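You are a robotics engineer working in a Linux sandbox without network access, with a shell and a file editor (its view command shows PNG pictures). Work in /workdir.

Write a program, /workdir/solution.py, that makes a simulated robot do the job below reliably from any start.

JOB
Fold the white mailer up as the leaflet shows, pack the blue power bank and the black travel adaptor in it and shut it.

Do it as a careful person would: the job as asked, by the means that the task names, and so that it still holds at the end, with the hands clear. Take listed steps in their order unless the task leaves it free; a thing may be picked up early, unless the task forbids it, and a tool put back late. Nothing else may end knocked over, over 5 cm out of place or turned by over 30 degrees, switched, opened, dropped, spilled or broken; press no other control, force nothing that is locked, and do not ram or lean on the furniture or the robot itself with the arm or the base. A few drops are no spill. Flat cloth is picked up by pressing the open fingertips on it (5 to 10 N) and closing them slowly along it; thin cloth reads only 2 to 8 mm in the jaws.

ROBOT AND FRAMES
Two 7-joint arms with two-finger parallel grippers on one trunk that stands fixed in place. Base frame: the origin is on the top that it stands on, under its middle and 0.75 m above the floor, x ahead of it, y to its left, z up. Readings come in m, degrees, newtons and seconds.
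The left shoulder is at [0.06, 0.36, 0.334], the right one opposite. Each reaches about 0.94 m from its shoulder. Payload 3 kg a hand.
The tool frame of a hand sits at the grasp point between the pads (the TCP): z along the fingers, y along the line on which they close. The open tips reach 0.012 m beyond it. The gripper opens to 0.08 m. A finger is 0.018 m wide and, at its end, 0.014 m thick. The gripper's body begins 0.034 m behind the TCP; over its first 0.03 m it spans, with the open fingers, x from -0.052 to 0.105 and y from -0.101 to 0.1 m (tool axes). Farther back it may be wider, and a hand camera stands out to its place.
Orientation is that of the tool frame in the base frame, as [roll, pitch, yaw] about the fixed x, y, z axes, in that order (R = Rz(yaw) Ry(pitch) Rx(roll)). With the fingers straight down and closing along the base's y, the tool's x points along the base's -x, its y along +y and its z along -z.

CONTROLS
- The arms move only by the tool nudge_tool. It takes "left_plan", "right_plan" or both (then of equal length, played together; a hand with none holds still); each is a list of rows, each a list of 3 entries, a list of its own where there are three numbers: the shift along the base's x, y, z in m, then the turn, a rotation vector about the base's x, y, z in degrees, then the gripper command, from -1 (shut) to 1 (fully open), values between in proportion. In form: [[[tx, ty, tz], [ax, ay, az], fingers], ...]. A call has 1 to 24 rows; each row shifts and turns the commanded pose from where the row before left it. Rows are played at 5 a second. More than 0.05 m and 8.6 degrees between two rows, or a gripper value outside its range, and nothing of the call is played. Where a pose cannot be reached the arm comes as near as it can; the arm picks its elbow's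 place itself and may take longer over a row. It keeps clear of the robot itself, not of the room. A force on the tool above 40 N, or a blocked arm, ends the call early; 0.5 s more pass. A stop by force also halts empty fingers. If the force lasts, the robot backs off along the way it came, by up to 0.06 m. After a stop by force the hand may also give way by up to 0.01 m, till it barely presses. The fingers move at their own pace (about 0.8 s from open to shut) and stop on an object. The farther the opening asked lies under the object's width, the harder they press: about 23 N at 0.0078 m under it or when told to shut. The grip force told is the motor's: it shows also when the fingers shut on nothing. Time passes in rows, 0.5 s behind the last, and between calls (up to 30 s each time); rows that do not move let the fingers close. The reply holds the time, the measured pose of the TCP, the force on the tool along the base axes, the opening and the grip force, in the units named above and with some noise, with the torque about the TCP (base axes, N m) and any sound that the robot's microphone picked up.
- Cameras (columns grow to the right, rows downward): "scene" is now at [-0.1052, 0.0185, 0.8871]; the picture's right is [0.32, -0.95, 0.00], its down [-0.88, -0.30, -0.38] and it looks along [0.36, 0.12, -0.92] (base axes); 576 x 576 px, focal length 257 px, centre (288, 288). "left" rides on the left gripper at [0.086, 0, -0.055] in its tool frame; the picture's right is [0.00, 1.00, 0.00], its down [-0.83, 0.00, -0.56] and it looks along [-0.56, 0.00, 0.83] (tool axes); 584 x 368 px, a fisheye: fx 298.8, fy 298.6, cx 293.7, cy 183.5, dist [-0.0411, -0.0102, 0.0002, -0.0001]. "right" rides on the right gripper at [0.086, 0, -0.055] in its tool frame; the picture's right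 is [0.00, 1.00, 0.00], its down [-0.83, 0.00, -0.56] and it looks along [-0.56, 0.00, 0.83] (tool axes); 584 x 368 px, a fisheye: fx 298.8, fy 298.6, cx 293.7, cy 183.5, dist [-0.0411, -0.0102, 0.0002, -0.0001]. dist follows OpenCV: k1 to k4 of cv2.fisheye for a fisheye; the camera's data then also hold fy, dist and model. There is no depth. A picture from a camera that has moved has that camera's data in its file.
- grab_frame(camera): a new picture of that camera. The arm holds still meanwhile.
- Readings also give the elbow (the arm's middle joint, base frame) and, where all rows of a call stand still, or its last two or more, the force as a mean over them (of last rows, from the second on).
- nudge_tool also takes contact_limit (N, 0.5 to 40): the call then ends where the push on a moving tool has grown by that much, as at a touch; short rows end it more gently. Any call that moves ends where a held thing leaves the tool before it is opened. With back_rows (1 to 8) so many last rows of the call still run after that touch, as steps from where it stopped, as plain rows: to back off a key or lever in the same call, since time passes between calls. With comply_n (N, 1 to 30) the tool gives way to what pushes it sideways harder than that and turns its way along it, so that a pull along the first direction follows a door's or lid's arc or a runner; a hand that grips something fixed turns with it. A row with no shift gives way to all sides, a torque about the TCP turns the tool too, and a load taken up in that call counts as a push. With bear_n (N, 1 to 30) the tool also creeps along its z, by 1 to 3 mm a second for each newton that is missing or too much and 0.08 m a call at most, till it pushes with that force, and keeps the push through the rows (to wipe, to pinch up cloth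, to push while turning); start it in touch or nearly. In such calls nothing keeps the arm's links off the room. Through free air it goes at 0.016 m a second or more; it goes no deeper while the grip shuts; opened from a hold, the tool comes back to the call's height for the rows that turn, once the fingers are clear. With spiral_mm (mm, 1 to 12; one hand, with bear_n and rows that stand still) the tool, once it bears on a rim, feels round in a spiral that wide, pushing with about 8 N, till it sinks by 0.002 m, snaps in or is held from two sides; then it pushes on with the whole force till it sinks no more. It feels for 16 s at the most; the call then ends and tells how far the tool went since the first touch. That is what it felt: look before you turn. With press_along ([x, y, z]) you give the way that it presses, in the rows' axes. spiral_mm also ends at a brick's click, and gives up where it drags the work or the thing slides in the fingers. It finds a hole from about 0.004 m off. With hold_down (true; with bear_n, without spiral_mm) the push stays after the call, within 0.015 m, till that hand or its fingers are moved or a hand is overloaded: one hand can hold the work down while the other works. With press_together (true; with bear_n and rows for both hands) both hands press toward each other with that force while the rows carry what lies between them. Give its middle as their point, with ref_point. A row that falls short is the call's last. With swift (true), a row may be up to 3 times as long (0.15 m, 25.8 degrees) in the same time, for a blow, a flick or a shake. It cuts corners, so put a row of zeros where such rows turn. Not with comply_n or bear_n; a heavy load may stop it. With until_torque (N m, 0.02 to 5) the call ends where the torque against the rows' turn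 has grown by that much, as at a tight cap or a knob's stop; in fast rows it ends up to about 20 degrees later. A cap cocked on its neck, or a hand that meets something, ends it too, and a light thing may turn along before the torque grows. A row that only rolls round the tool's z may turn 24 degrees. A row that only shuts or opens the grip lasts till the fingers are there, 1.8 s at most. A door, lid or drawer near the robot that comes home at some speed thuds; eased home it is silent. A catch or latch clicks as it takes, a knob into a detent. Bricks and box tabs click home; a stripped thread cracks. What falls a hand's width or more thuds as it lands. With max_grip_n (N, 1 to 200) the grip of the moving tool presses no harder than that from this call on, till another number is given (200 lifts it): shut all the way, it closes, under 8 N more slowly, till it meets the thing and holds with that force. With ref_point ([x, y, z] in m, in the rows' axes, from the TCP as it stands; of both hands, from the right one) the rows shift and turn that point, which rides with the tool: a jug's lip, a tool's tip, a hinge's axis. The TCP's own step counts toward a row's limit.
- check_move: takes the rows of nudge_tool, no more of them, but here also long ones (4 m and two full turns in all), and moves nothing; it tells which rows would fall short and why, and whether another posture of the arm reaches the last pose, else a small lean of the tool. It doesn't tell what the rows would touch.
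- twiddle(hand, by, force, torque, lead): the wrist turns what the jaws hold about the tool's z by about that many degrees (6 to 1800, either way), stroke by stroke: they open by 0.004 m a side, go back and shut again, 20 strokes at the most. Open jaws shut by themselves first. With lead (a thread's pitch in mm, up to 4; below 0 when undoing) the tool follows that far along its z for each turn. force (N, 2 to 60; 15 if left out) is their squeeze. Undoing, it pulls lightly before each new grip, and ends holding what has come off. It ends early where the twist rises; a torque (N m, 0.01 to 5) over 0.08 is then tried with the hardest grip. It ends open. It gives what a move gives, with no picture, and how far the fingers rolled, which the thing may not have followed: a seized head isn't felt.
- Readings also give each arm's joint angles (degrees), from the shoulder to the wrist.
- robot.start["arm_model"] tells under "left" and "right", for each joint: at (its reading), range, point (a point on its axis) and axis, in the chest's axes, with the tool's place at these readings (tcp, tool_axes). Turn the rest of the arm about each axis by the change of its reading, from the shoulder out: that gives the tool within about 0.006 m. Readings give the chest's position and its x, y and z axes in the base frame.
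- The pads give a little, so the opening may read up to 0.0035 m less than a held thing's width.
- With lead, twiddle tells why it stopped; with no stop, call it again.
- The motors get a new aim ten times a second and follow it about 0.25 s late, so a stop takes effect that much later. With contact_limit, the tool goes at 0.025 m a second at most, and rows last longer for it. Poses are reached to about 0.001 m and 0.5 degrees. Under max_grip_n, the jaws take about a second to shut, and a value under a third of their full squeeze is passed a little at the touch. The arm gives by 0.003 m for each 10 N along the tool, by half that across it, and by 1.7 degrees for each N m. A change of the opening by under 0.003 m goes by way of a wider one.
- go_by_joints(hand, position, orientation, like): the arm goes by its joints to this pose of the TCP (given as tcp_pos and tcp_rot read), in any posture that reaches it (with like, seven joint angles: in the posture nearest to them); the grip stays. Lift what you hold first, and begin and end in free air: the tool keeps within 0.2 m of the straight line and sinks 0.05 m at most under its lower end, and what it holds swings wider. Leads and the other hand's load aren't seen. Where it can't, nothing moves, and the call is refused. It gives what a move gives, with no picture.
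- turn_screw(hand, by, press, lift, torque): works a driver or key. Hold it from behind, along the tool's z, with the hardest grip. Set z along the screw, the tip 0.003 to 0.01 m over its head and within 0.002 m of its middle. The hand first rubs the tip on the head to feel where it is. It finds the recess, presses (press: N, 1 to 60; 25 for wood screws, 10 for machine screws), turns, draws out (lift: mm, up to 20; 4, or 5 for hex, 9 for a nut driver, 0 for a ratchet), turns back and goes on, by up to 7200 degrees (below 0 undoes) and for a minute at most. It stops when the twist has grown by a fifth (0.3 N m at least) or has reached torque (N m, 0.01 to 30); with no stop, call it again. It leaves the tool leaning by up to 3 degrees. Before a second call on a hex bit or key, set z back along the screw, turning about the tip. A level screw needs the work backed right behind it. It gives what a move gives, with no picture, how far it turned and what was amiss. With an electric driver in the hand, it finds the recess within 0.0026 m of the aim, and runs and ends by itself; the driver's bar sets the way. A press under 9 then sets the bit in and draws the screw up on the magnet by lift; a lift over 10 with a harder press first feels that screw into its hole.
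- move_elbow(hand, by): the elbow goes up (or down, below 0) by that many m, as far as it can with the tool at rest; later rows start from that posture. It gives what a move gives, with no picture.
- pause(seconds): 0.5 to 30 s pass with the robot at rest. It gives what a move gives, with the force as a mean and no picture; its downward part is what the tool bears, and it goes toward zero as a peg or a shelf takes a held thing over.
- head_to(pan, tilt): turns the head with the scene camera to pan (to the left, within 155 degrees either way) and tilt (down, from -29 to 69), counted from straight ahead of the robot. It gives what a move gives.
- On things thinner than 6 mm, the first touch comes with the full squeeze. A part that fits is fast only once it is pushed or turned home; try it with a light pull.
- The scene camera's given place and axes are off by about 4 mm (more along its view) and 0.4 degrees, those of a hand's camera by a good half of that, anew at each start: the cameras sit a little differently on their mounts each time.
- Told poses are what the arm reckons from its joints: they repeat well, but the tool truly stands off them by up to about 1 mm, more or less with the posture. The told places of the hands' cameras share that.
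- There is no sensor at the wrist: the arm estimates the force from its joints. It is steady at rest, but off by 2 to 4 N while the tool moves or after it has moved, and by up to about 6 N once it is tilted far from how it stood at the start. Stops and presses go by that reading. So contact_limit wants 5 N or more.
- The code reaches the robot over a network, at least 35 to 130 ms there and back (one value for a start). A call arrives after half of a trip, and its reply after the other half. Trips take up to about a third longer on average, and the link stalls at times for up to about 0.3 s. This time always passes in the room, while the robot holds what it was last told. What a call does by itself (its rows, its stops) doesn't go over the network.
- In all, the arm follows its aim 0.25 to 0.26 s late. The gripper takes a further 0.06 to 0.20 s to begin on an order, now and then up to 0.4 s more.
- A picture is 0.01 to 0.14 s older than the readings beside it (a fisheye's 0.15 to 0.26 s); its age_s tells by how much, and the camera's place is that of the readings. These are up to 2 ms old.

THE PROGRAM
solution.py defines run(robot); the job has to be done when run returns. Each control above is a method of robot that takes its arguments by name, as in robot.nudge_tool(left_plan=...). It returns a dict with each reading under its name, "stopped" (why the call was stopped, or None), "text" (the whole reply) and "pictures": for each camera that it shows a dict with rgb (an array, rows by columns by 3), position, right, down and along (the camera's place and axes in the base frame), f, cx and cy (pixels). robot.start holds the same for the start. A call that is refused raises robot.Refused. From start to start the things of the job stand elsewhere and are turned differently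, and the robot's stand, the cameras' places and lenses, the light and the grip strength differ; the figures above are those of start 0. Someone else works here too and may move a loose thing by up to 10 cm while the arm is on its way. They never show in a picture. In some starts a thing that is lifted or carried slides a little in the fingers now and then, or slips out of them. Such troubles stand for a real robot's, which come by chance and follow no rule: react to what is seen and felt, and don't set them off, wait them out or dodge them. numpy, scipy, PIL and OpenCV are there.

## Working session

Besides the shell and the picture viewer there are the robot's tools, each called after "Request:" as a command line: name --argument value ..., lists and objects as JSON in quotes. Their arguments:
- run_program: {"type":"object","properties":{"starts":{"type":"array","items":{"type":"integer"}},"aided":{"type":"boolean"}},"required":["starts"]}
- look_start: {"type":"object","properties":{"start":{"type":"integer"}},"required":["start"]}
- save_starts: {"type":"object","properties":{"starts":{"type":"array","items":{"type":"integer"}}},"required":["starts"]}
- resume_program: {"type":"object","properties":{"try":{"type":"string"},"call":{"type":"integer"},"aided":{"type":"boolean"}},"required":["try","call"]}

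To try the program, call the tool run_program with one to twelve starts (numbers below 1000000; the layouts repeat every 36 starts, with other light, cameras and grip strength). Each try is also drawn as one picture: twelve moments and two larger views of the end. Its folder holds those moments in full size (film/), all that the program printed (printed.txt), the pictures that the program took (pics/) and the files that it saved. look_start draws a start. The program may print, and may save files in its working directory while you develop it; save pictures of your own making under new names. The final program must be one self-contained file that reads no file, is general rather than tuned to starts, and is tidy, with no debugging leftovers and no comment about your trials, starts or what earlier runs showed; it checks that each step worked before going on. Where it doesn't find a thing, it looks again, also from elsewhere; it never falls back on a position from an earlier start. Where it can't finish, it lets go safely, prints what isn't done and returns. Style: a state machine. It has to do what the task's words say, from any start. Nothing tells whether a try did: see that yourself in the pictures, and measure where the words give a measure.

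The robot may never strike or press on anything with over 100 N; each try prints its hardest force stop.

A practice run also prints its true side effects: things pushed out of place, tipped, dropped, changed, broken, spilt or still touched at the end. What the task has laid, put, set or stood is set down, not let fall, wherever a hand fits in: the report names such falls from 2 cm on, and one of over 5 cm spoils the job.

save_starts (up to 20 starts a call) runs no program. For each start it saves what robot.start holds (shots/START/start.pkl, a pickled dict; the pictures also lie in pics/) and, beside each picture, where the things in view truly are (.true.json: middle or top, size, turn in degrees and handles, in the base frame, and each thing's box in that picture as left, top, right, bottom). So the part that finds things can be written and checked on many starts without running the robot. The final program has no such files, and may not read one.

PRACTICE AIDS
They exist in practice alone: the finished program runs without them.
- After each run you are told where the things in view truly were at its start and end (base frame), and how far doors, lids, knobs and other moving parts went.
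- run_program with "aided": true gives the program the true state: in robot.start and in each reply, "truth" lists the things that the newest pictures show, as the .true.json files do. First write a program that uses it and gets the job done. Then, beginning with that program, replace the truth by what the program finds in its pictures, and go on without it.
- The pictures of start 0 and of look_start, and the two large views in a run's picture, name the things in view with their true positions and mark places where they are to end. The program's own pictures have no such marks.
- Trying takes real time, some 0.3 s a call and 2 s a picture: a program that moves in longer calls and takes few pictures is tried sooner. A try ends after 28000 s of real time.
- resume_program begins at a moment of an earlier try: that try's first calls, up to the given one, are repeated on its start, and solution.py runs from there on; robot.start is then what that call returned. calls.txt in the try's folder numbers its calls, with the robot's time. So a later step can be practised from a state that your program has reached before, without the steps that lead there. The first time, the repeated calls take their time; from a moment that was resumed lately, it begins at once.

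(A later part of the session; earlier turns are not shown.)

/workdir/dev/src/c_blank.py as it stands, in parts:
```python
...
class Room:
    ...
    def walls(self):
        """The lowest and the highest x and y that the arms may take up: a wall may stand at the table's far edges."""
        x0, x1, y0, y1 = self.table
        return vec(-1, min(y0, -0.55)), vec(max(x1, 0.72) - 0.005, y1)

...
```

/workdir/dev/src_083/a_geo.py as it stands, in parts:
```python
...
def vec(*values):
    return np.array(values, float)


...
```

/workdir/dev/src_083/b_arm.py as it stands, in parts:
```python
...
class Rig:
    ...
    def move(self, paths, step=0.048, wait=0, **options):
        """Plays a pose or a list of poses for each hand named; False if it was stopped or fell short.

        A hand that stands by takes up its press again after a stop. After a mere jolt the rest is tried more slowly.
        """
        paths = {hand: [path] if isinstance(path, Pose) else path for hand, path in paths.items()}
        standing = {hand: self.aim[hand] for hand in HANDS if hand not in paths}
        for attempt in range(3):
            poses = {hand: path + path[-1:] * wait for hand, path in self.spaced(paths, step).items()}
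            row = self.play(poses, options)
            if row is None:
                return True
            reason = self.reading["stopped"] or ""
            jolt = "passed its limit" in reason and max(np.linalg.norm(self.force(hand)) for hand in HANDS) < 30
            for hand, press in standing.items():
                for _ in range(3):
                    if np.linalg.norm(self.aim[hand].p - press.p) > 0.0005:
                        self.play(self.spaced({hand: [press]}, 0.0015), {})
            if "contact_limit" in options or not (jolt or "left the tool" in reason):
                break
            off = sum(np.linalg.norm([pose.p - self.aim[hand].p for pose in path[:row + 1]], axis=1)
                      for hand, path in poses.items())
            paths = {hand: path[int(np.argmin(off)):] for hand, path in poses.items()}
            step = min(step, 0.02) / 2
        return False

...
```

```bash
cd /workdir; cat dev/src/d1_view.py dev/src/d2_model.py
```

```text
# ---------------------------------------------------------------------------- pictures

FOOT_BALLS = np.array([(FOOT[hand][0] + x, FOOT[hand][1] + y, z, radius) for hand in HANDS for x, y, z, radius in (
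    (0, 0, 0.03, 0.085), (-0.06, 0.035, 0.02, 0.065), (-0.06, -0.035, 0.02, 0.065), (-0.115, 0.045, 0.01, 0.05),
    (-0.115, -0.045, 0.01, 0.05), (-0.08, 0, 0.06, 0.06))])


def finger_balls(pose, gap):
    points = np.array([(0, side * (gap / 2 + y), z) for side in (-1, 1)
                       for y, z in ((0.007, 0.005), (0.008, -0.008), (0.016, -0.02), (0.024, -0.03), (0.02, -0.042))])
    return np.c_[points @ pose.R.T + pose.p, np.full(len(points), 0.013)]


class View:
    """A picture with its camera, and a mask of the pixels that show the robot."""

    def __init__(self, camera, picture, arms, mount, wood):
        """arms gives the joints, pose and gap of each hand.

        All views of a camera share mount, the shift and turn that correct its told place, and wood, the table's colour.
        """
        self.camera, self.picture, self.mount, self.wood = camera, picture, mount, wood
        self.rgb = cv2.GaussianBlur(np.asarray(picture["rgb"], np.float32), (0, 0), 0.7) + 6
        logs = np.log(self.rgb)
        self.blueness = logs[..., 2] - logs[..., 0]
        self.greenness = logs[..., 1] - (logs[..., 0] + logs[..., 2]) / 2
        self.brightness = np.log(self.rgb.mean(2))
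        self.whiteness = self.blueness + 0.5 * logs[..., 2]
        self.size = self.blueness.shape[::-1]
        self.clear = self.clear_of_robot(arms)

    def frame(self, change=0.0):
        """The camera's place, and its axes as rows."""
        axes = np.array([self.picture[name] for name in ("right", "down", "along")])
        mount = self.mount + change
        return vec(*self.picture["position"]) + mount[:3] @ axes, about(mount[3:], 1).T @ axes

    def lens(self, angle):
        """The distance from the picture's centre, in focal lengths, of a ray at that angle to the axis."""
        if "dist" not in self.picture:
            return np.tan(np.minimum(angle, 1.4))
        angle = np.minimum(angle, 1.5)
        return angle * (1 + angle ** 2 * np.polyval(self.picture["dist"][::-1], angle ** 2))

    def project(self, points, change=0.0):
        position, axes = self.frame(change)
        x, y, z = np.moveaxis((points - position) @ axes.T, -1, 0)
        radius = np.hypot(x, y) + 1e-9
        scale, c = self.lens(np.arctan2(radius, z)) / radius, self.picture
        return np.stack([c["f"] * x * scale + c["cx"], c.get("fy", c["f"]) * y * scale + c["cy"]], -1) - 0.5

    def rays(self, pixels):
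        c = self.picture
        x, y = (pixels[..., 0] + 0.5 - c["cx"]) / c["f"], (pixels[..., 1] + 0.5 - c["cy"]) / c.get("fy", c["f"])
        radius, angles = np.hypot(x, y) + 1e-9, np.linspace(0, 1.4, 400)
        angle = np.interp(radius, self.lens(angles), angles)
        return np.stack([np.sin(angle) * x / radius, np.sin(angle) * y / radius, np.cos(angle)], -1) @ self.frame()[1]

    def on_plane(self, pixels, height):
        position, rays = self.frame()[0], self.rays(pixels)
        return position + rays * ((height - position[2]) / np.minimum(rays[..., 2:], -0.05))

    def clear_of_robot(self, arms):
        parts = [POST[POST[:, 2] < (0.7 if self.camera == "scene" else 1)], FOOT_BALLS]
        for hand, (joints, pose, gap) in arms.items():
            body = balls(hand, joints) + (0, 0, 0, 0.006)
            parts += [body[:6 * BALLS_EACH] if hand == self.camera else body, finger_balls(pose, gap)]
        parts = np.vstack(parts)
        pixels = np.moveaxis(np.indices((self.size[1] // 4, self.size[0] // 4))[::-1], 0, -1) * 4 + 1.5
        offsets = parts[:, :3] - self.frame()[0]
        limits = np.sqrt(np.maximum((offsets ** 2).sum(1) - parts[:, 3] ** 2, 1e-6))
        clear = (self.rays(pixels) @ offsets.T < limits).all(-1)
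        if self.camera != "scene":
            x, y = np.moveaxis(pixels - vec(*self.size) / 2, -1, 0)
            clear &= (np.hypot(x, y) < 280) & (y < np.interp(np.abs(x), (80, 110), (0.46, 0.37)) * self.size[1])
        clear = cv2.resize(clear.astype(np.uint8), self.size, interpolation=cv2.INTER_NEAREST)
        return cv2.erode(clear, np.ones((5, 5), np.uint8), borderValue=0).astype(np.float32)

    @staticmethod
    def sample(image, pixels):
        flat = pixels.reshape(-1, 2).astype(np.float32)
        rows = np.concatenate([flat, np.zeros((1024 - len(flat) % 1024, 2), np.float32)]).reshape(-1, 1024, 2)
        return cv2.remap(image, rows, None, cv2.INTER_LINEAR).ravel()[:len(flat)].reshape(pixels.shape[:-1])

    def colours(self, pixels):
        return np.stack([self.sample(image, pixels) for image in (self.blueness, self.greenness, self.brightness)], -1)

    def shows(self, pixels):
        return self.sample(self.clear, pixels) > 0.5


# ---------------------------------------------------------------------------- the mailer as hinged panels

def panel_table():
    """For each panel, in the flat blank: its parent, the way out from its hinge, the hinge's distance, its corners."""
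    def whole(*half):
        return list(half) + [(-X, Y) for X, Y in half[::-1]]

    table = {"bottom": (None, (0, 0), 0, whole((0.093, -0.0615), (0.093, 0.0615))),
             "front": ("bottom", (0, -1), 0.0615, whole((0.003, -0.124), (0.012, -0.1347), (0.09, -0.1347), (0.09, -0.0615))),
             "back": ("bottom", (0, 1), 0.0615, whole((0.09, 0.0615), (0.09, 0.134))),
             "lid": ("back", (0, 1), 0.134, whole((0.082, 0.134), (0.082, 0.254))),
             "tuck": ("lid", (0, 1), 0.254, whole((0.0776, 0.254), (0.0776, 0.3), (0.0725, 0.3142), (0.058, 0.3212)))}
    ear = [(0.09, 0.0645), (0.1475, 0.0655), (0.1475, 0.1167), (0.1213, 0.1307), (0.09, 0.1327)]
    wing = [(0.082, 0.138), (0.093, 0.139), (0.1053, 0.1437), (0.1215, 0.1565), (0.1335, 0.1695), (0.1462, 0.1875),
            (0.1462, 0.2256), (0.082, 0.248)]
    for hand in HANDS:
        for name, parent, hinge, corners in (
                ("wing", "lid", 0.082, wing), ("back ear", "back", 0.09, ear),
                ("front ear", "front", 0.09, [(X, -Y) for X, Y in ear[::-1]]),
                ("outer", "bottom", 0.093, [(0.093, -0.063), (0.166, -0.063), (0.166, 0.063), (0.093, 0.063)]),
                ("top", hand + " outer", 0.166, [(0.166, -0.059), (0.173, -0.059), (0.173, 0.059), (0.166, 0.059)]),
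                ("inner", hand + " top", 0.173, [(0.173, -0.059), (0.245, -0.056), (0.245, 0.056), (0.173, 0.059)])):
            table[hand + " " + name] = (parent, (-SIDE[hand], 0), hinge,
                                        [(-SIDE[hand] * X, Y) for X, Y in corners][::-SIDE[hand]])
    return table


PANELS = panel_table()
NAMES = list(PANELS)
PARENTS = [NAMES.index(parent) if parent else None for parent, _, _, _ in PANELS.values()]
BOUNDS = np.array([(np.min(corners, 0), np.max(corners, 0)) for _, _, _, corners in PANELS.values()], np.float32)
FLAT = dict.fromkeys(NAMES[1:], 0.0)
ENTRY = {name: index + 2 for index, name in enumerate(NAMES)}
Rim = namedtuple("Rim", "panel point outward cut")


def panel_rims():
    """Points along the panels' borders, with the way outward and whether the card is cut or creased there."""
    rows = []
    for index, (name, (_, _, _, corners)) in enumerate(PANELS.items()):
        hinges = [(way, distance) for other, (parent, way, distance, _) in PANELS.items() if parent and name in (other, parent)]
        for a, b in zip(np.array(corners), np.roll(corners, -1, 0)):
            cut = not any(abs(a @ way - distance) + abs(b @ way - distance) < 1e-6 for way, distance in hinges)
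            count = round(np.linalg.norm(b - a) / 0.01)
            rows += [(index, np.r_[a + (b - a) * (k + 0.5) / count, CARD / 2], heading(bearing(b - a) - 90), cut)
                     for k in range(count)]
    return Rim(*map(np.array, zip(*rows)))


RIMS = panel_rims()


def as_state(shape):
    """A shape as numbers: x, y, yaw, and each panel's angle at its ENTRY."""
    return vec(*shape.place, *(shape.angles[name] for name in NAMES[1:]))


def as_shape(state):
    return Shape(Place(*state[:3].tolist()), dict(zip(NAMES[1:], state[3:].tolist())))


def branch(name):
    """The numbers of the rim points that move with a panel."""
    members = [NAMES.index(name)]
    for index, parent in enumerate(PARENTS):
        members += [index] * (parent in members)
    return np.flatnonzero(np.isin(RIMS.panel, members))


def panel_frames(states):
    """For rows of states: the turn and the shift that take each panel from the flat blank to its place."""
    turns = [Rotation.from_rotvec(states[:, 2:3] * UP, degrees=True).as_matrix()]
    shifts = [np.c_[states[:, :2], np.zeros(len(states))]]
    for index, (_, way, distance, _) in list(enumerate(PANELS.values()))[1:]:
        hinge = vec(way[0] * distance, way[1] * distance, CARD / 2)
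        fold = Rotation.from_rotvec(states[:, index + 2, None] * vec(way[1], -way[0], 0), degrees=True).as_matrix()
        turns.append(turns[PARENTS[index]] @ fold)
        shifts.append(shifts[PARENTS[index]] + (turns[PARENTS[index]] - turns[-1]) @ hinge)
    return np.stack(turns, 1), np.stack(shifts, 1)


def rim_points(view, frames, chosen):
    """Where the rim of the card's face toward the camera lies, with its way along and its way outward."""
    turns, shifts = (part[:, RIMS.panel[chosen]] for part in frames)
    points = (turns @ RIMS.point[chosen, :, None])[..., 0] + shifts
    outward, normals = (turns @ RIMS.outward[chosen, :, None])[..., 0], turns[..., 2]
    toward = view.frame()[0] - points
    facing = (normals * toward).sum(-1) / np.linalg.norm(toward, axis=-1)
    return points + CARD / 2 * np.sign(facing)[..., None] * normals, np.cross(normals, outward), outward, facing


def rim_pixels(view, frames, chosen, masked=True):
    """Rim points in a picture, the way outward there, and whether white card has to end there visibly."""
    points, along, outward, facing = rim_points(view, frames, chosen)
    pixels = view.project(points)
    across = turned(view.project(points + 0.001 * along) - pixels, 90) * np.sign(facing)[..., None]
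    across /= np.linalg.norm(across, axis=-1, keepdims=True) + 1e-9
    eye = view.frame()[0]
    reach = (points + 0.0035 * outward - eye).astype(np.float32)
    distance = np.linalg.norm(reach, axis=-1)
    local_eye = ((eye - frames[1])[:, :, None] @ frames[0]).astype(np.float32) - np.float32(CARD / 2) * UP.astype(np.float32)
    local_ray = reach[:, None] @ frames[0].astype(np.float32)
    share = -local_eye[..., 2] / np.where(np.abs(local_ray[..., 2]) < 1e-6, 1e-6, local_ray[..., 2])
    hit = (RIMS.panel[chosen] != np.arange(len(NAMES))[:, None]) & (share > 0)
    for axis in (0, 1):
        spot = local_eye[..., axis] + share * local_ray[..., axis]
        hit &= (spot > BOUNDS[:, 0, axis, None] - 0.0015) & (spot < BOUNDS[:, 1, axis, None] + 0.0015)
    hidden = (hit & (share < 1 + 0.005 / distance[:, None])).any(1)
    brown = RIMS.cut[chosen] & ((outward * reach).sum(-1) < -0.3 * distance) & (view.camera != "scene")
    return pixels, across, (view.shows(pixels) | (not masked)) & ~hidden & (brown | ~hit.any(1)) & (np.abs(facing) > 0.1)


def edge_strength(view, pixels, across, reach):
    """How steeply white falls off outward, at each whole step within reach of the pixels; 1 is a clear edge."""
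    steps = np.arange(-reach - 1, reach + 2, dtype=np.float32)
    values = view.sample(view.whiteness, pixels[..., None, :] + steps[:, None] * across[..., None, :])
    return (values[..., :-2] - values[..., 2:]) / 0.16


def support(views, states, chosen, reach=2):
    """For each state: how many of the edges that it predicts are there, and how many it predicts."""
    frames, found, due = panel_frames(states), 0, 0
    for view in views:
        pixels, across, sharp = rim_pixels(view, frames, chosen)
        strength = np.clip(edge_strength(view, pixels, across, reach), 0, 1)
        nearness = 1 - 0.4 * (np.arange(-reach, reach + 1) / reach) ** 2
        weight = sharp * (0.5 if view.camera == "scene" else 1)
        found, due = found + ((strength * nearness).max(-1) * weight).sum(1), due + weight.sum(1)
    return found, due


def edge_errors(view, state, reach):
    """For the edges found near a state: their rim points, pixels, the way across, their offsets and weights."""
    chosen = np.arange(len(RIMS.panel))
    pixels, across, sharp = (part[0] for part in rim_pixels(view, panel_frames(state[None]), chosen))
    strength = edge_strength(view, pixels, across, reach + 1)
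    before, at, after = strength[:, :-2], strength[:, 1:-1], strength[:, 2:]
    steps = np.arange(-reach, reach + 1)
    merit = np.minimum(at, 1.5) * ((at >= before) & (at > after)) * (1 - 0.6 * (steps / reach) ** 2)
    best = (chosen, merit.argmax(1))
    offsets = steps[best[1]] - 0.2 + 0.5 * (after - before)[best] / np.maximum((2 * at - before - after)[best], 1e-6)
    good = sharp & (merit[best] > 0.3)
    weights = np.minimum(at[best], 1) * np.where(RIMS.cut, 1, 0.4) / (1 + (offsets / (0.4 * reach)) ** 2)
    return chosen[good], pixels[good], across[good], offsets[good], weights[good]


def refine(views, state, reaches, loose=(), cameras=()):
    """Fits a state's place and loose panels to the edges near it, and the mounts of the cameras named."""
    steps = np.diag(np.r_[0.001, 0.001, 0.2, np.full(len(state) - 3, 0.5)])[[0, 1, 2] + [ENTRY[name] for name in loose]]
    count = len(steps)
    mount_units = vec(0.001, 0.001, 0.001, 0.1, 0.1, 0.1)
    stiffness = np.r_[np.full(3, 0.01), np.full(count - 3, 0.03), np.full(6 * len(cameras), 0.3)]
    mounts = {view.camera: view.mount for view in views}
    for reach in reaches:
        normal, gradient = np.diag(stiffness), np.zeros(len(stiffness))
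        frames = panel_frames(state + steps)
        for view in views:
            chosen, pixels, across, offsets, weights = edge_errors(view, state, reach)
            rows = np.zeros((len(stiffness), len(chosen)))
            rows[:count] = ((view.project(rim_points(view, frames, chosen)[0]) - pixels) * across).sum(-1)
            if view.camera in cameras:
                points = rim_points(view, panel_frames(state[None]), chosen)[0][0]
                first = count + 6 * cameras.index(view.camera)
                rows[first:first + 6] = [((view.project(points, change) - pixels) * across).sum(-1)
                                         for change in np.diag(mount_units)]
            normal += rows * weights @ rows.T
            gradient += rows * weights @ offsets
        for k, camera in enumerate(cameras):
            gradient[count + 6 * k:count + 6 * k + 6] -= 0.3 * mounts[camera] / mount_units
        change = np.linalg.solve(normal, gradient)
        state = state + change[:count] @ steps
        for camera, part in zip(cameras, change[count:].reshape(-1, 6)):
            mounts[camera] += part * mount_units
    return state
```

```bash
cd /workdir; cat dev/src/d3_find.py dev/src/d4_shape.py
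```

```text
# ---------------------------------------------------------------------------- finding things on the table

TABLE_SIZE = vec(0.84, 1.55)
COMPASS = turned(vec(1, 0), np.arange(0, 360, 15))


def disc(radius):
    return cv2.getStructuringElement(cv2.MORPH_ELLIPSE, (2 * radius + 1, 2 * radius + 1))


def grown(mask, radius):
    return cv2.dilate(mask.astype(np.uint8), disc(radius)) > 0


def wood_colour(views):
    """Blueness, greenness and brightness of the table top, as these pictures show it."""
    points = np.array([(x, y, 0) for x in np.arange(-0.08, 0.33, 0.01) for y in np.arange(-0.33, 0.55, 0.01)])
    colours = []
    for view in views:
        pixels = view.project(points)
        colours.append(view.colours(pixels[view.shows(pixels)]))
    colours = np.vstack(colours)
    return np.median(colours[np.abs(colours[:, 0] - np.percentile(colours[:, 0], 30)) < 0.1], 0)


def top_view(views):
    """The colours on the map's cells, against that of the wood, and which cells are seen."""
    cells = np.dstack([Room.cells(), np.zeros(Room.SHAPE)])
    colours, weights = 0, 0
    for view in views:
        pixels, offsets = view.project(cells), view.frame()[0] - cells
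        distance = np.linalg.norm(offsets, axis=-1)
        weight = view.shows(pixels) * (offsets[..., 2] > 0.35 * distance) * offsets[..., 2] / distance ** 3
        colours, weights = colours + weight[..., None] * (view.colours(pixels) - view.wood), weights + weight
    return (colours / np.maximum(weights, 1e-9)[..., None]).astype(np.float32), weights > 0


def find_table(colours, seen):
    """The bounds of the rectangle that has wood just inside its border and none just outside."""
    woodiness = np.exp(-(np.minimum(colours / (0.25, 0.07, 0.35), (9, 9, 0)) ** 2).sum(-1)).astype(np.float32)
    woodiness = np.pad((woodiness - 0.5) * seen, 40)
    rows, columns = np.round(TABLE_SIZE / Room.CELL).astype(int)
    border = np.pad(np.pad(np.zeros((rows - 6, columns - 6)), 3, constant_values=1), 3, constant_values=-1)
    scores = cv2.matchTemplate(woodiness.astype(np.float32), border.astype(np.float32), cv2.TM_CCORR)
    index = np.moveaxis(np.indices(scores.shape), 0, -1)
    corners = Room.CORNER + (index + 3 - 40 - 0.5) * Room.CELL
    scores[~((corners < (0, -0.38)) & (corners + TABLE_SIZE > (0.2, 0.38))).all(-1)] = -np.inf
    x, y = corners[np.unravel_index(scores.argmax(), scores.shape)]
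    return x, x + TABLE_SIZE[0], y, y + TABLE_SIZE[1]


def find_clutter(colours, seen, room, known):
    """The cells under things larger than the items: those of a strong colour, and the less clear ones next to these."""
    on_table = (room.inside(Room.cells()) > 0.012) & ~known
    blue, green, bright = np.moveaxis(colours, -1, 0)
    strong = on_table & seen & ((np.abs(blue + 0.25 * np.maximum(bright, 0)) > 0.27) | (np.abs(green) > 0.1) | (bright < -0.8))
    strong = cv2.morphologyEx((strong | on_table & ~seen & grown(strong, 4)).astype(np.uint8), cv2.MORPH_OPEN, disc(4))
    weak = on_table & grown(strong, 7) & (~seen | (np.abs(blue) > 0.14) | (np.abs(green) > 0.05) | (bright < -0.28))
    patches = cv2.connectedComponents(cv2.morphologyEx(weak.astype(np.uint8), cv2.MORPH_CLOSE, disc(4)))[1]
    return (patches > 0) & (np.bincount(patches.ravel())[patches] > 250)


def find_blank(views, room):
    """The flat blank's place and the share of its edges that are seen there."""
    colours, seen = top_view(views)
    seen &= (room.inside(Room.cells()) > -0.06) & ~room.clutter
    card = np.clip(np.minimum((colours[..., 0] - 0.17) / 0.1, (colours[..., 2] + 0.35) / 0.1), -1, 1) * seen
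    guesses = []
    for yaw in range(0, 360, 4):
        inside = np.zeros((71, 71), np.uint8)
        corners = turned(OUTLINE - MIDDLE, yaw) / Room.CELL + 35
        cv2.fillPoly(inside, [np.round(16 * corners[:, ::-1]).astype(np.int32)], 1, shift=4)
        scores = cv2.filter2D(card, -1, 3 * inside.astype(np.float32) - 2 * grown(inside, 2), borderType=cv2.BORDER_CONSTANT)
        middle = Room.cells()[np.unravel_index(scores.argmax(), scores.shape)]
        guesses.append((scores.max(), *(middle - turned(MIDDLE, yaw)), yaw))
    fits = []
    for _, *place in sorted(guesses)[-4:]:
        state = refine(views, as_state(Shape(place, FLAT)), (9, 7, 5, 3, 2, 2))
        found, due = support(views, state[None], np.flatnonzero(RIMS.cut))
        fits.append((found[0] / (due[0] + 10), Place(state[0], state[1], wrap(state[2]))))
    return max(fits)[::-1]


def item_masks(view, item):
    """The pixels that have an item's colour, for a few guesses at how it is lit."""
    blue, green, bright = view.blueness - view.wood[0], view.greenness - view.wood[1], view.brightness - view.wood[2]
    if item == BANK:
        vivid = [(blue > limit) & (green < 0.15) for limit in (0.7, 0.95)]
        return vivid + [(blue > 0.45) & (green < 0.15) & grown(vivid[0], 12)]
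    grey = (blue < 0.85) & (green < 0.05)
    dark = [grey & (blue > 0.3 + 0.35 * limit) & (bright < limit) for limit in (-0.35, -0.6, -0.85, -1.1)]
    glossy = dark[2] | grey & (blue > 0.18)
    return dark + [glossy & grown(dark[2], 30)]


def blobs(view, mask):
    """The outlines of a mask's patches."""
    mask = cv2.morphologyEx((mask & (view.clear > 0)).astype(np.uint8), cv2.MORPH_OPEN, disc(1))
    outlines = cv2.findContours(cv2.morphologyEx(mask, cv2.MORPH_CLOSE, disc(2)), cv2.RETR_EXTERNAL, cv2.CHAIN_APPROX_NONE)[0]
    return [outline[:, 0].astype(np.float32) for outline in outlines if len(outline) > 25]


def fit_item(view, item, outline):
    """The place of an item that gives this outline, by how many m the two differ, and how many m a pixel spans."""
    top, eye = view.on_plane(outline, item.height), view.frame()[0]
    distance = np.linalg.norm(top.mean(0) - eye)
    pixel = distance / view.picture["f"] * math.sqrt(distance / eye[2])
    reach = (top[:, :2] @ COMPASS.T).max(0) + 1.5 * pixel
    yaws = np.arange(0, 180, 0.5)
    corners = turned(footprint(item, Place(0, 0, 0))[None], yaws[:, None])
    middle = np.tile(top.mean(0)[:2], (len(yaws), 1))
    for _ in range(6):
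        upper = middle[:, None] + corners
        both = np.concatenate([upper, upper + (eye[:2] - upper) * item.height / eye[2]], 1)
        errors = reach - (both @ COMPASS.T).max(1)
        middle += 2 * errors @ COMPASS / len(COMPASS)
    misfit = np.sqrt(errors.var(1) + 0.3 * errors.mean(1) ** 2)
    return Place(*middle[misfit.argmin()], yaws[misfit.argmin()]), misfit.min(), pixel


def find_item(item, views, room):
    """The places on the table where an item may lie, the likeliest first."""
    fits = []
    for view in views:
        inner = cv2.erode(view.clear, disc(2))
        for outline in (outline for mask in item_masks(view, item) for outline in blobs(view, mask)):
            top = view.on_plane(outline, item.height)
            area = cv2.contourArea(cv2.convexHull(top[:, :2].astype(np.float32))) / (item.width * item.length)
            cut_off = (view.sample(inner, outline) < 0.5).mean()
            if 0.55 < area < 2.2 and cut_off < 0.3 and room.inside(top.mean(0)) > -0.01 and not room.littered(top.mean(0)):
                place, misfit, pixel = fit_item(view, item, outline)
                if misfit < 0.0032 + 0.4 * pixel:
                    fits.append((misfit + pixel + 0.01 * cut_off, place))
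    return [place for _, place in sorted(fits)]


# ---------------------------------------------------------------------------- finding the mailer's shape

EVERY_RIM = np.arange(len(RIMS.panel))
SIDE_PARTS = ("outer", "top", "inner")
EARS = ("front ear", "back ear")
LOCKED = {"outer": 90, "top": 80, "inner": 99, "front ear": 90, "back ear": 90}
# The angles that a side can have: sprung back, or locked.
SIDE_OPTIONS = [(outer, min(turn, 10 + 0.4 * turn), max(0, 0.6 * turn - 10))
                for outer in range(0, 70, 5) for turn in range(0, 150, 9) if turn < 30 + 2 * outer] + [(90, 80, 99)]


def of(hand, parts):
    return [hand + " " + part for part in parts]


def merit(views, states, chosen, reach):
    found, due = support(views, states, chosen, reach)
    return found - 0.4 * due


def share_seen(views, state):
    found, due = support(views, state[None], EVERY_RIM)
    return found[0] / (due[0] + 5)


def scan_panels(views, state, sought):
    """Tries the angles that some panels can have; gives the best state and the panels that others hold fast in it."""
    state, held = state.copy(), []

    def angle(name):
        return state[ENTRY[name]]

    def put(names, angles):
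        state[[ENTRY[name] for name in names]] = angles

    def scan(names, options):
        if names[0] in sought and names[0] not in held:
            states = np.tile(state, (len(options) + 1, 1))
            states[1:, [ENTRY[name] for name in names]] = np.reshape(options, (len(options), -1))
            change = np.abs(states - state).sum(1)
            state[:] = states[(merit(views, states, branch(names[0]), 3) - np.minimum(change / 10, 1.5) - change / 100).argmax()]

    free = np.arange(0, 125, 5)
    for hand in HANDS:
        scan(of(hand, SIDE_PARTS), SIDE_OPTIONS)
        if angle(hand + " outer") > 80:
            put(of(hand, LOCKED), list(LOCKED.values()))
            put(["front", "back"], (89, 87))
            held += of(hand, LOCKED) + ["front", "back"]
    scan(["front"], free)
    scan(["back", "lid"], [(back, slope - back) for back in free[:21] for slope in range(-20, 25, 5)])
    scan(["lid"], np.arange(-20, 184 if held else 30, 3) - angle("back"))
    for hand, wall in itertools.product(HANDS, ("front", "back")):
        if angle(wall) > 45:
            scan(["%s %s ear" % (hand, wall)], free)
    if angle("back") + angle("lid") > 152:
        put(["tuck", "left wing", "right wing"], (86 + 0.9 * (182 - angle("back") - angle("lid")), 89, 89))
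        held += ["tuck", "left wing", "right wing"]
    for name in ("tuck", "left wing", "right wing"):
        scan([name], free)
    return state, held


def search_place(views, state, distance, angle):
    """The state shifted and turned, by up to that much, to where its edges show best."""
    steps = np.linspace(-distance, distance, 2 * round(distance / 0.006) + 1)
    shifts = np.array([(x, y, 0) for x in steps for y in steps])
    turns = np.linspace(-angle, angle, 2 * round(angle / 2.5) + 1)
    scores, frames = np.zeros((len(turns), len(shifts))), panel_frames(state[None])
    for view in views:
        _, across, sharp = (part[0] for part in rim_pixels(view, frames, EVERY_RIM, masked=False))
        chosen = np.flatnonzero(sharp)[::3]
        points = rim_points(view, frames, chosen)[0][0] - (state[0], state[1], 0)
        step = across[chosen] * (2 if view.camera == "scene" else 4)
        for row, turn in zip(scores, turns):
            pixels = view.project(points @ about(UP, turn).T + (shifts + (state[0], state[1], 0))[:, None])
            fall = view.sample(view.whiteness, pixels - step) - view.sample(view.whiteness, pixels + step)
            row += ((np.clip(fall / 0.3, 0, 1) - 0.3) * view.shows(pixels)).sum(1)
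    turn, shift = np.unravel_index(scores.argmax(), scores.shape)
    return state + np.r_[shifts[shift, :2], turns[turn], np.zeros(len(state) - 3)]


def find_shape(views, state, sought):
    """The state that the pictures show, starting from the one expected, and the share of its edges that are seen."""
    best = (0.0, state)
    for distance, angle in ((0, 0), (0.018, 5), (0.12, 15)):
        fit = refine(views, search_place(views, state, distance, angle), (4, 3))
        for _ in range(2):
            fit, held = scan_panels(views, fit, sought)
            fit = refine(views, fit, (4, 3, 2), [name for name in NAMES[1:] if name not in held])
        best = max(best, (share_seen(views, fit), fit), key=lambda option: option[0])
        if distance and best[0] > 0.75:
            break
    return best[::-1]


def still_there(views, state):
    """False if the mailer's edges are missing where they should be, or show much better somewhere else."""
    here, best = (refine(views, start, (5, 3, 2)) for start in (state, search_place(views, state, 0.1, 5)))
    found, due = support(views, np.array([here, best]), EVERY_RIM)
    better = np.linalg.norm((best - state)[:2]) > 0.011 and np.diff(found - 0.4 * due)[0] > -3
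    return not better and found[0] > 0.35 * due[0] - 6


def find_packed(views, box):
    """The items that show inside the open mailer, with their X in it: one by its blue, one as a dark square."""
    X, Y = np.meshgrid(np.arange(-20, 21) * 0.004, np.arange(-18, 19) * 0.004, indexing="ij")
    points, colours, weights = box.at(X[..., None], Y[..., None], 0.027), 0, 0
    for view in (view for view in views if view.camera in HANDS):
        eye, pixels = view.frame()[0], view.project(points)
        at_rim = points + (eye - points) * 0.048 / (eye[2] - 0.027)
        weight = view.shows(pixels) * (np.abs((at_rim - box.at()) @ heading(box.yaw)) < 0.082) + 0.001
        colours, weights = colours + weight[..., None] * (view.colours(pixels) - view.wood), weights + weight
    blue, _, bright = np.moveaxis(colours / weights[..., None], -1, 0)
    free = (cv2.blur(1.0 * (blue > 1), (9, 9)) < 0.05) & (np.abs(X) < 0.054) & (np.abs(Y) < 0.034)
    darkness = -cv2.blur(bright, (9, 9)) * free
    packed = {}
    if (blue > 1).sum() * 0.004 ** 2 > 0.4 * BANK.width * BANK.length:
        packed[BANK] = float(X[blue > 1].mean())
    if darkness.max() > 0.7:
        packed[ADAPTOR] = float(X.flat[darkness.argmax()])
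    return packed


def find_lid(view, box):
    """The slope of a lid that is nearly shut. Seen from low behind the mailer, its bright face ends at its front crease."""
    slopes = np.arange(188, 150, -1.0)
    Y, z = (LID_HINGE + 0.12 * turned(vec(1, 0), slopes)).T[..., None]
    points = box.at(np.linspace(-0.065, 0.065, 14)[:, None, None], Y) + z * UP
    bright = np.median(view.sample(view.brightness, view.project(points)), 0)
    return slopes[np.r_[bright < bright[:4].max() - 0.22, True].argmax() - 1]
```

```bash
cd /workdir; sed -i 's/for attempt in range(3):/for _ in range(3):/' dev/src/b_arm.py; python3 - <<'E'
p='/workdir/dev/src/c_blank.py'; s=open(p).read()
s=s.replace('''        x0, x1, y0, y1 = self.table
        return vec(-1, min''','''        _, x1, y0, y1 = self.table
        return vec(-1, min''')
open(p,'w').write(s)
p='/workdir/dev/src/a_geo.py'; s=open(p).read()
if not s.startswith('"""'):
    s='''"""Folds the white mailer, packs the power bank and the travel adaptor in it and shuts it.

From the bottom up: geometry and the arms, the map of the table, vision, the single moves, and the state machine (Job).
"""
'''+s
open(p,'w').write(s)
E
cat dev/src/*.py > solution.py; python3 -m py_compile solution.py; head -14 solution.py; cp solution.py tmp/final_v1.py; rm -rf dev/src_085; cp -r dev/src dev/src_085
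```

```text
"""Folds the white mailer, packs the power bank and the travel adaptor in it and shuts it.

From the bottom up: geometry and the arms, the map of the table, vision, the single moves, and the state machine (Job).
"""
import itertools
import math
import re
from collections import namedtuple

import cv2
import numpy as np
from scipy.spatial.transform import Rotation

# ---------------------------------------------------------------------------- geometry
```

Request:
run_program --starts '[144,145,147,149,151,153,154,156,160,163,165,168]' --aided false

```text
start 144: the program ran to its end; ended at 1133 s after 651 calls; force stops 3, the hardest at 40 N; side effects: none; picture: runs/085_start144/film.png
truly, at the start (base frame, m): white mailer middle [0.229, 0.227, 0.002], turned 122.0 degrees; blue power bank middle [0.151, -0.184, 0.011], turned -51.0 degrees; white mailer inside top [0.225, 0.225, 0.003], turned 122.0 degrees; black travel adaptor middle [0.314, 0.6, 0.013], turned -57.0 degrees; white mailer right front ear middle [0.249, 0.378, 0.002], turned to -0.0 degrees (shut 90.0, open 0.0); white mailer front wall middle [0.312, 0.279, 0.002], turned to 0.0 degrees (shut 90.0, open 0.0); white mailer left front ear middle [0.373, 0.178, 0.002], turned to -0.0 degrees (shut 90.0, open 0.0); white mailer left inner wall middle [0.339, 0.049, 0.002], turned to 0.0 degrees (shut 90.0, open 0.0); white mailer right wall top middle [0.139, 0.371, 0.002], turned to 0.0 degrees (shut 90.0, open 0.0); white mailer right inner wall middle [0.119, 0.405, 0.002], turned to 0.0 degrees (shut 90.0, open 0.0); white mailer right outer wall middle [0.16, 0.338, 0.002], turned to 0.0 degrees (shut 90.0, open 0.0); white mailer left wall top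 middle [0.318, 0.083, 0.002], turned to 0.0 degrees (shut 90.0, open 0.0); white mailer left outer wall middle [0.297, 0.117, 0.002], turned to 0.0 degrees (shut 90.0, open 0.0)
truly, at the end (base frame, m): white mailer middle [0.27, 0.0, 0.002], turned -91.0 degrees; white mailer left wall top middle [0.271, 0.091, 0.075], turned to 80.0 degrees (shut 90.0, open 0.0); white mailer right wall top middle [0.269, -0.09, 0.075], turned to 80.5 degrees (shut 90.0, open 0.0); white mailer left back ear middle [0.306, 0.09, 0.038], turned to 89.6 degrees (shut 90.0, open 0.0); white mailer right back ear middle [0.304, -0.09, 0.038], turned to 89.5 degrees (shut 90.0, open 0.0); white mailer left outer wall middle [0.271, 0.094, 0.038], turned to 89.7 degrees (shut 90.0, open 0.0); white mailer right outer wall middle [0.269, -0.093, 0.038], turned to 89.7 degrees (shut 90.0, open 0.0); white mailer right lid wing middle [0.274, -0.082, 0.045], turned to 89.2 degrees (shut 90.0, open 0.0); white mailer left inner wall middle [0.271, 0.087, 0.04], turned to 99.4 degrees (shut 90.0, open 0.0); white mailer right inner wall middle [0.269, -0.086, 0.04], turned to 98.8 degrees (shut 90.0, open 0.0); white mailer lid middle [0.274, 0.0, 0.072], turned to 94.2 degrees (shut 90.0, open 0.0); white mailer back wall middle [0.333, 0.0, 0.038], turned to 88.0 degrees (shut 90.0, open 0.0)
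truly, parts that move: white mailer right front ear turns from 90 (shut) to 0 (open) degrees: -0 at the start, -9.3 to 146.8 on the way, 89.6 at the end; white mailer front wall turns from 90 (shut) to 0 (open) degrees: 0 at the start, 0 to 139.6 on the way, 89.7 at the end; white mailer left front ear turns from 90 (shut) to 0 (open) degrees: -0 at the start, -9.3 to 147.1 on the way, 89.6 at the end; white mailer left inner wall turns from 90 (shut) to 0 (open) degrees: 0 at the start, -0.7 to 115.8 on the way, 99.4 at the end; white mailer right wall top turns from 90 (shut) to 0 (open) degrees: 0 at the start, -0.1 to 99.6 on the way, 80.5 at the end; white mailer right inner wall turns from 90 (shut) to 0 (open) degrees: 0 at the start, 0 to 111.3 on the way, 98.8 at the end; white mailer right outer wall turns from 90 (shut) to 0 (open) degrees: 0 at the start, 0 to 90.3 on the way, 89.7 at the end; white mailer left wall top turns from 90 (shut) to 0 (open) degrees: 0 at the start, -0.5 to 99.6 on the way, 80 at the end
Done.

start 145: the program ran to its end; ended at 1281 s after 724 calls; force stops 7, the hardest at 40 N; side effects: none; picture: runs/085_start145/film.png
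truly, at the start (base frame, m): white mailer middle [0.191, -0.16, 0.002], turned 101.0 degrees; blue power bank middle [0.065, 0.132, 0.011], turned -94.0 degrees; white mailer inside top [0.187, -0.16, 0.003], turned 101.0 degrees; black travel adaptor middle [0.224, -0.564, 0.013], turned 68.0 degrees; red t-shirt middle [0.552, -0.06, 0.023], its own corners (two of the hem, then the upper outer ends) [[0.636, -0.092, 0.007], [0.553, -0.105, 0.026], [0.521, -0.012, 0.006], [0.629, -0.176, 0.006]], the middle of its top edge [0.461, -0.054, 0.008], 25% lying open; laundry tray middle [0.56, -0.21, 0.02], turned -90.0 degrees; yellow long-sleeved t-shirt middle [0.565, -0.356, 0.024], its own corners (two of the hem, then the upper outer ends) [[0.627, -0.316, 0.009], [0.631, -0.356, 0.006], [0.601, -0.435, 0.008], [0.488, -0.348, 0.006]], the middle of its top edge [0.589, -0.438, 0.006], 18% lying open; folded teal t-shirt middle [0.305, -0.798, 0.031], turned -89.0 degrees; white mailer front wall middle [0.287, -0.141, 0.002], turned to 0.0 degrees (shut 90.0, open 0.0); white mailer right front ear middle [0.264, -0.026, 0.002], turned to -0.0 degrees (shut 90.0, open 0.0); folded teal t-shirt middle [0.314, -0.793, 0.01], turned -91.0 degrees; mailer leaflet middle [0.574, 0.35, 0.133], turned -92.0 degrees; white mailer left front ear middle [0.308, -0.257, 0.002], turned to -0.0 degrees (shut 90.0, open 0.0)
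truly, at the end (base frame, m): white mailer middle [0.267, -0.002, 0.002], turned -90.0 degrees; mailer leaflet middle [0.579, 0.389, 0.133], turned -93.0 degrees; yellow long-sleeved t-shirt middle [0.565, -0.356, 0.024], its own corners (two of the hem, then the upper outer ends) [[0.627, -0.316, 0.009], [0.631, -0.356, 0.006], [0.601, -0.435, 0.008], [0.489, -0.348, 0.006]], the middle of its top edge [0.589, -0.438, 0.006], 18% lying open; laundry tray middle [0.56, -0.21, 0.02], turned -90.0 degrees; white mailer right wall top middle [0.266, -0.092, 0.075], turned to 80.4 degrees (shut 90.0, open 0.0); white mailer left wall top middle [0.267, 0.088, 0.075], turned to 80.1 degrees (shut 90.0, open 0.0); white mailer left back ear middle [0.302, 0.088, 0.037], turned to 89.6 degrees (shut 90.0, open 0.0); white mailer right outer wall middle [0.266, -0.095, 0.038], turned to 89.7 degrees (shut 90.0, open 0.0); white mailer left outer wall middle [0.268, 0.092, 0.038], turned to 89.7 degrees (shut 90.0, open 0.0); white mailer right lid wing middle [0.27, -0.084, 0.045], turned to 89.2 degrees (shut 90.0, open 0.0); white mailer right inner wall middle [0.266, -0.088, 0.04], turned to 99.0 degrees (shut 90.0, open 0.0); white mailer left inner wall middle [0.267, 0.085, 0.04], turned to 99.2 degrees (shut 90.0, open 0.0); red t-shirt middle [0.552, -0.06, 0.023], its own corners (two of the hem, then the upper outer ends) [[0.636, -0.092, 0.007], [0.553, -0.105, 0.025], [0.521, -0.012, 0.006], [0.629, -0.176, 0.006]], the middle of its top edge [0.461, -0.054, 0.008], 25% lying open; white mailer back wall middle [0.329, -0.002, 0.038], turned to 89.1 degrees (shut 90.0, open 0.0); white mailer lid middle [0.27, -0.002, 0.072], turned to 93.1 degrees (shut 90.0,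 open 0.0)
truly, parts that move: white mailer front wall turns from 90 (shut) to 0 (open) degrees: 0 at the start, 0 to 139.8 on the way, 89.9 at the end; white mailer right front ear turns from 90 (shut) to 0 (open) degrees: -0 at the start, -9.9 to 146.9 on the way, 89.6 at the end; white mailer left front ear turns from 90 (shut) to 0 (open) degrees: -0 at the start, -10.7 to 147.1 on the way, 89.6 at the end; white mailer left inner wall turns from 90 (shut) to 0 (open) degrees: 0 at the start, 0 to 109.9 on the way, 99.2 at the end; white mailer left wall top turns from 90 (shut) to 0 (open) degrees: 0 at the start, 0 to 99.5 on the way, 80.1 at the end; white mailer left outer wall turns from 90 (shut) to 0 (open) degrees: -0 at the start, -0.1 to 90.3 on the way, 89.7 at the end; white mailer right outer wall turns from 90 (shut) to 0 (open) degrees: 0 at the start, -0.2 to 90.3 on the way, 89.7 at the end; white mailer left back ear turns from 90 (shut) to 0 (open) degrees: 0 at the start, -3.2 to 153.6 on the way, 89.6 at the end
While making room: the blue power bank is not where it was.
Done.

start 147: the program ran to its end; ended at 1227 s after 707 calls; force stops 3, the hardest at 40 N; side effects: none; picture: runs/085_start147/film.png
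truly, at the start (base frame, m): white mailer middle [0.175, 0.109, 0.002], turned 135.0 degrees; blue power bank middle [0.232, 0.538, 0.011], turned 89.0 degrees; white mailer inside top [0.172, 0.106, 0.003], turned 135.0 degrees; black travel adaptor middle [0.078, -0.22, 0.013], turned -169.0 degrees; yellow long-sleeved t-shirt middle [0.565, 0.044, 0.024], its own corners (two of the hem, then the upper outer ends) [[0.627, 0.084, 0.009], [0.631, 0.043, 0.006], [0.601, -0.035, 0.008], [0.488, 0.052, 0.006]], the middle of its top edge [0.589, -0.039, 0.006], 18% lying open; laundry tray middle [0.56, 0.19, 0.02], turned -90.0 degrees; red t-shirt middle [0.552, 0.34, 0.023], its own corners (two of the hem, then the upper outer ends) [[0.636, 0.308, 0.007], [0.553, 0.295, 0.026], [0.521, 0.387, 0.006], [0.629, 0.224, 0.006]], the middle of its top edge [0.461, 0.346, 0.008], 25% lying open; mailer leaflet middle [0.481, 0.743, 0.133], turned -88.0 degrees; white mailer right front ear middle [0.16, 0.26, 0.002], turned to -0.0 degrees (shut 90.0, open 0.0); white mailer left front ear middle [0.326, 0.094, 0.002], turned to -0.0 degrees (shut 90.0, open 0.0); white mailer front wall middle [0.244, 0.178, 0.002], turned to 0.0 degrees (shut 90.0, open 0.0); white mailer left inner wall middle [0.323, -0.039, 0.002], turned to 0.0 degrees (shut 90.0, open 0.0); white mailer left wall top middle [0.295, -0.011, 0.002], turned to 0.0 degrees (shut 90.0, open 0.0); white mailer left outer wall middle [0.267, 0.017, 0.002], turned to 0.0 degrees (shut 90.0, open 0.0)
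truly, at the end (base frame, m): white mailer middle [0.274, -0.002, 0.002], turned -90.0 degrees; folded teal t-shirt middle [0.305, -0.398, 0.031], turned -89.0 degrees; red t-shirt middle [0.552, 0.34, 0.023], its own corners (two of the hem, then the upper outer ends) [[0.636, 0.308, 0.007], [0.553, 0.295, 0.026], [0.521, 0.387, 0.006], [0.629, 0.224, 0.006]], the middle of its top edge [0.461, 0.346, 0.008], 25% lying open; folded teal t-shirt middle [0.313, -0.393, 0.01], turned -91.0 degrees; laundry tray middle [0.56, 0.19, 0.02], turned -90.0 degrees; white mailer right wall top middle [0.274, -0.093, 0.075], turned to 80.3 degrees (shut 90.0, open 0.0); white mailer left wall top middle [0.274, 0.088, 0.075], turned to 81.3 degrees (shut 90.0, open 0.0); white mailer left back ear middle [0.308, 0.088, 0.037], turned to 89.6 degrees (shut 90.0, open 0.0); white mailer right outer wall middle [0.274, -0.096, 0.038], turned to 89.7 degrees (shut 90.0, open 0.0); white mailer right lid wing middle [0.276, -0.085, 0.045], turned to 89.2 degrees (shut 90.0, open 0.0); white mailer left outer wall middle [0.274, 0.091, 0.038], turned to 89.7 degrees (shut 90.0, open 0.0); white mailer right inner wall middle [0.274, -0.089, 0.04], turned to 99.1 degrees (shut 90.0, open 0.0); white mailer left inner wall middle [0.274, 0.084, 0.04], turned to 98.1 degrees (shut 90.0, open 0.0); yellow long-sleeved t-shirt middle [0.565, 0.044, 0.024], its own corners (two of the hem, then the upper outer ends) [[0.627, 0.084, 0.009], [0.631, 0.043, 0.006], [0.601, -0.035, 0.008], [0.488, 0.052, 0.006]], the middle of its top edge [0.589, -0.039, 0.006], 18% lying open; mailer leaflet middle [0.481, 0.743, 0.133], turned -88.0 degrees; white mailer lid middle [0.275, -0.002, 0.072],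 turned to 92.0 degrees (shut 90.0, open 0.0)
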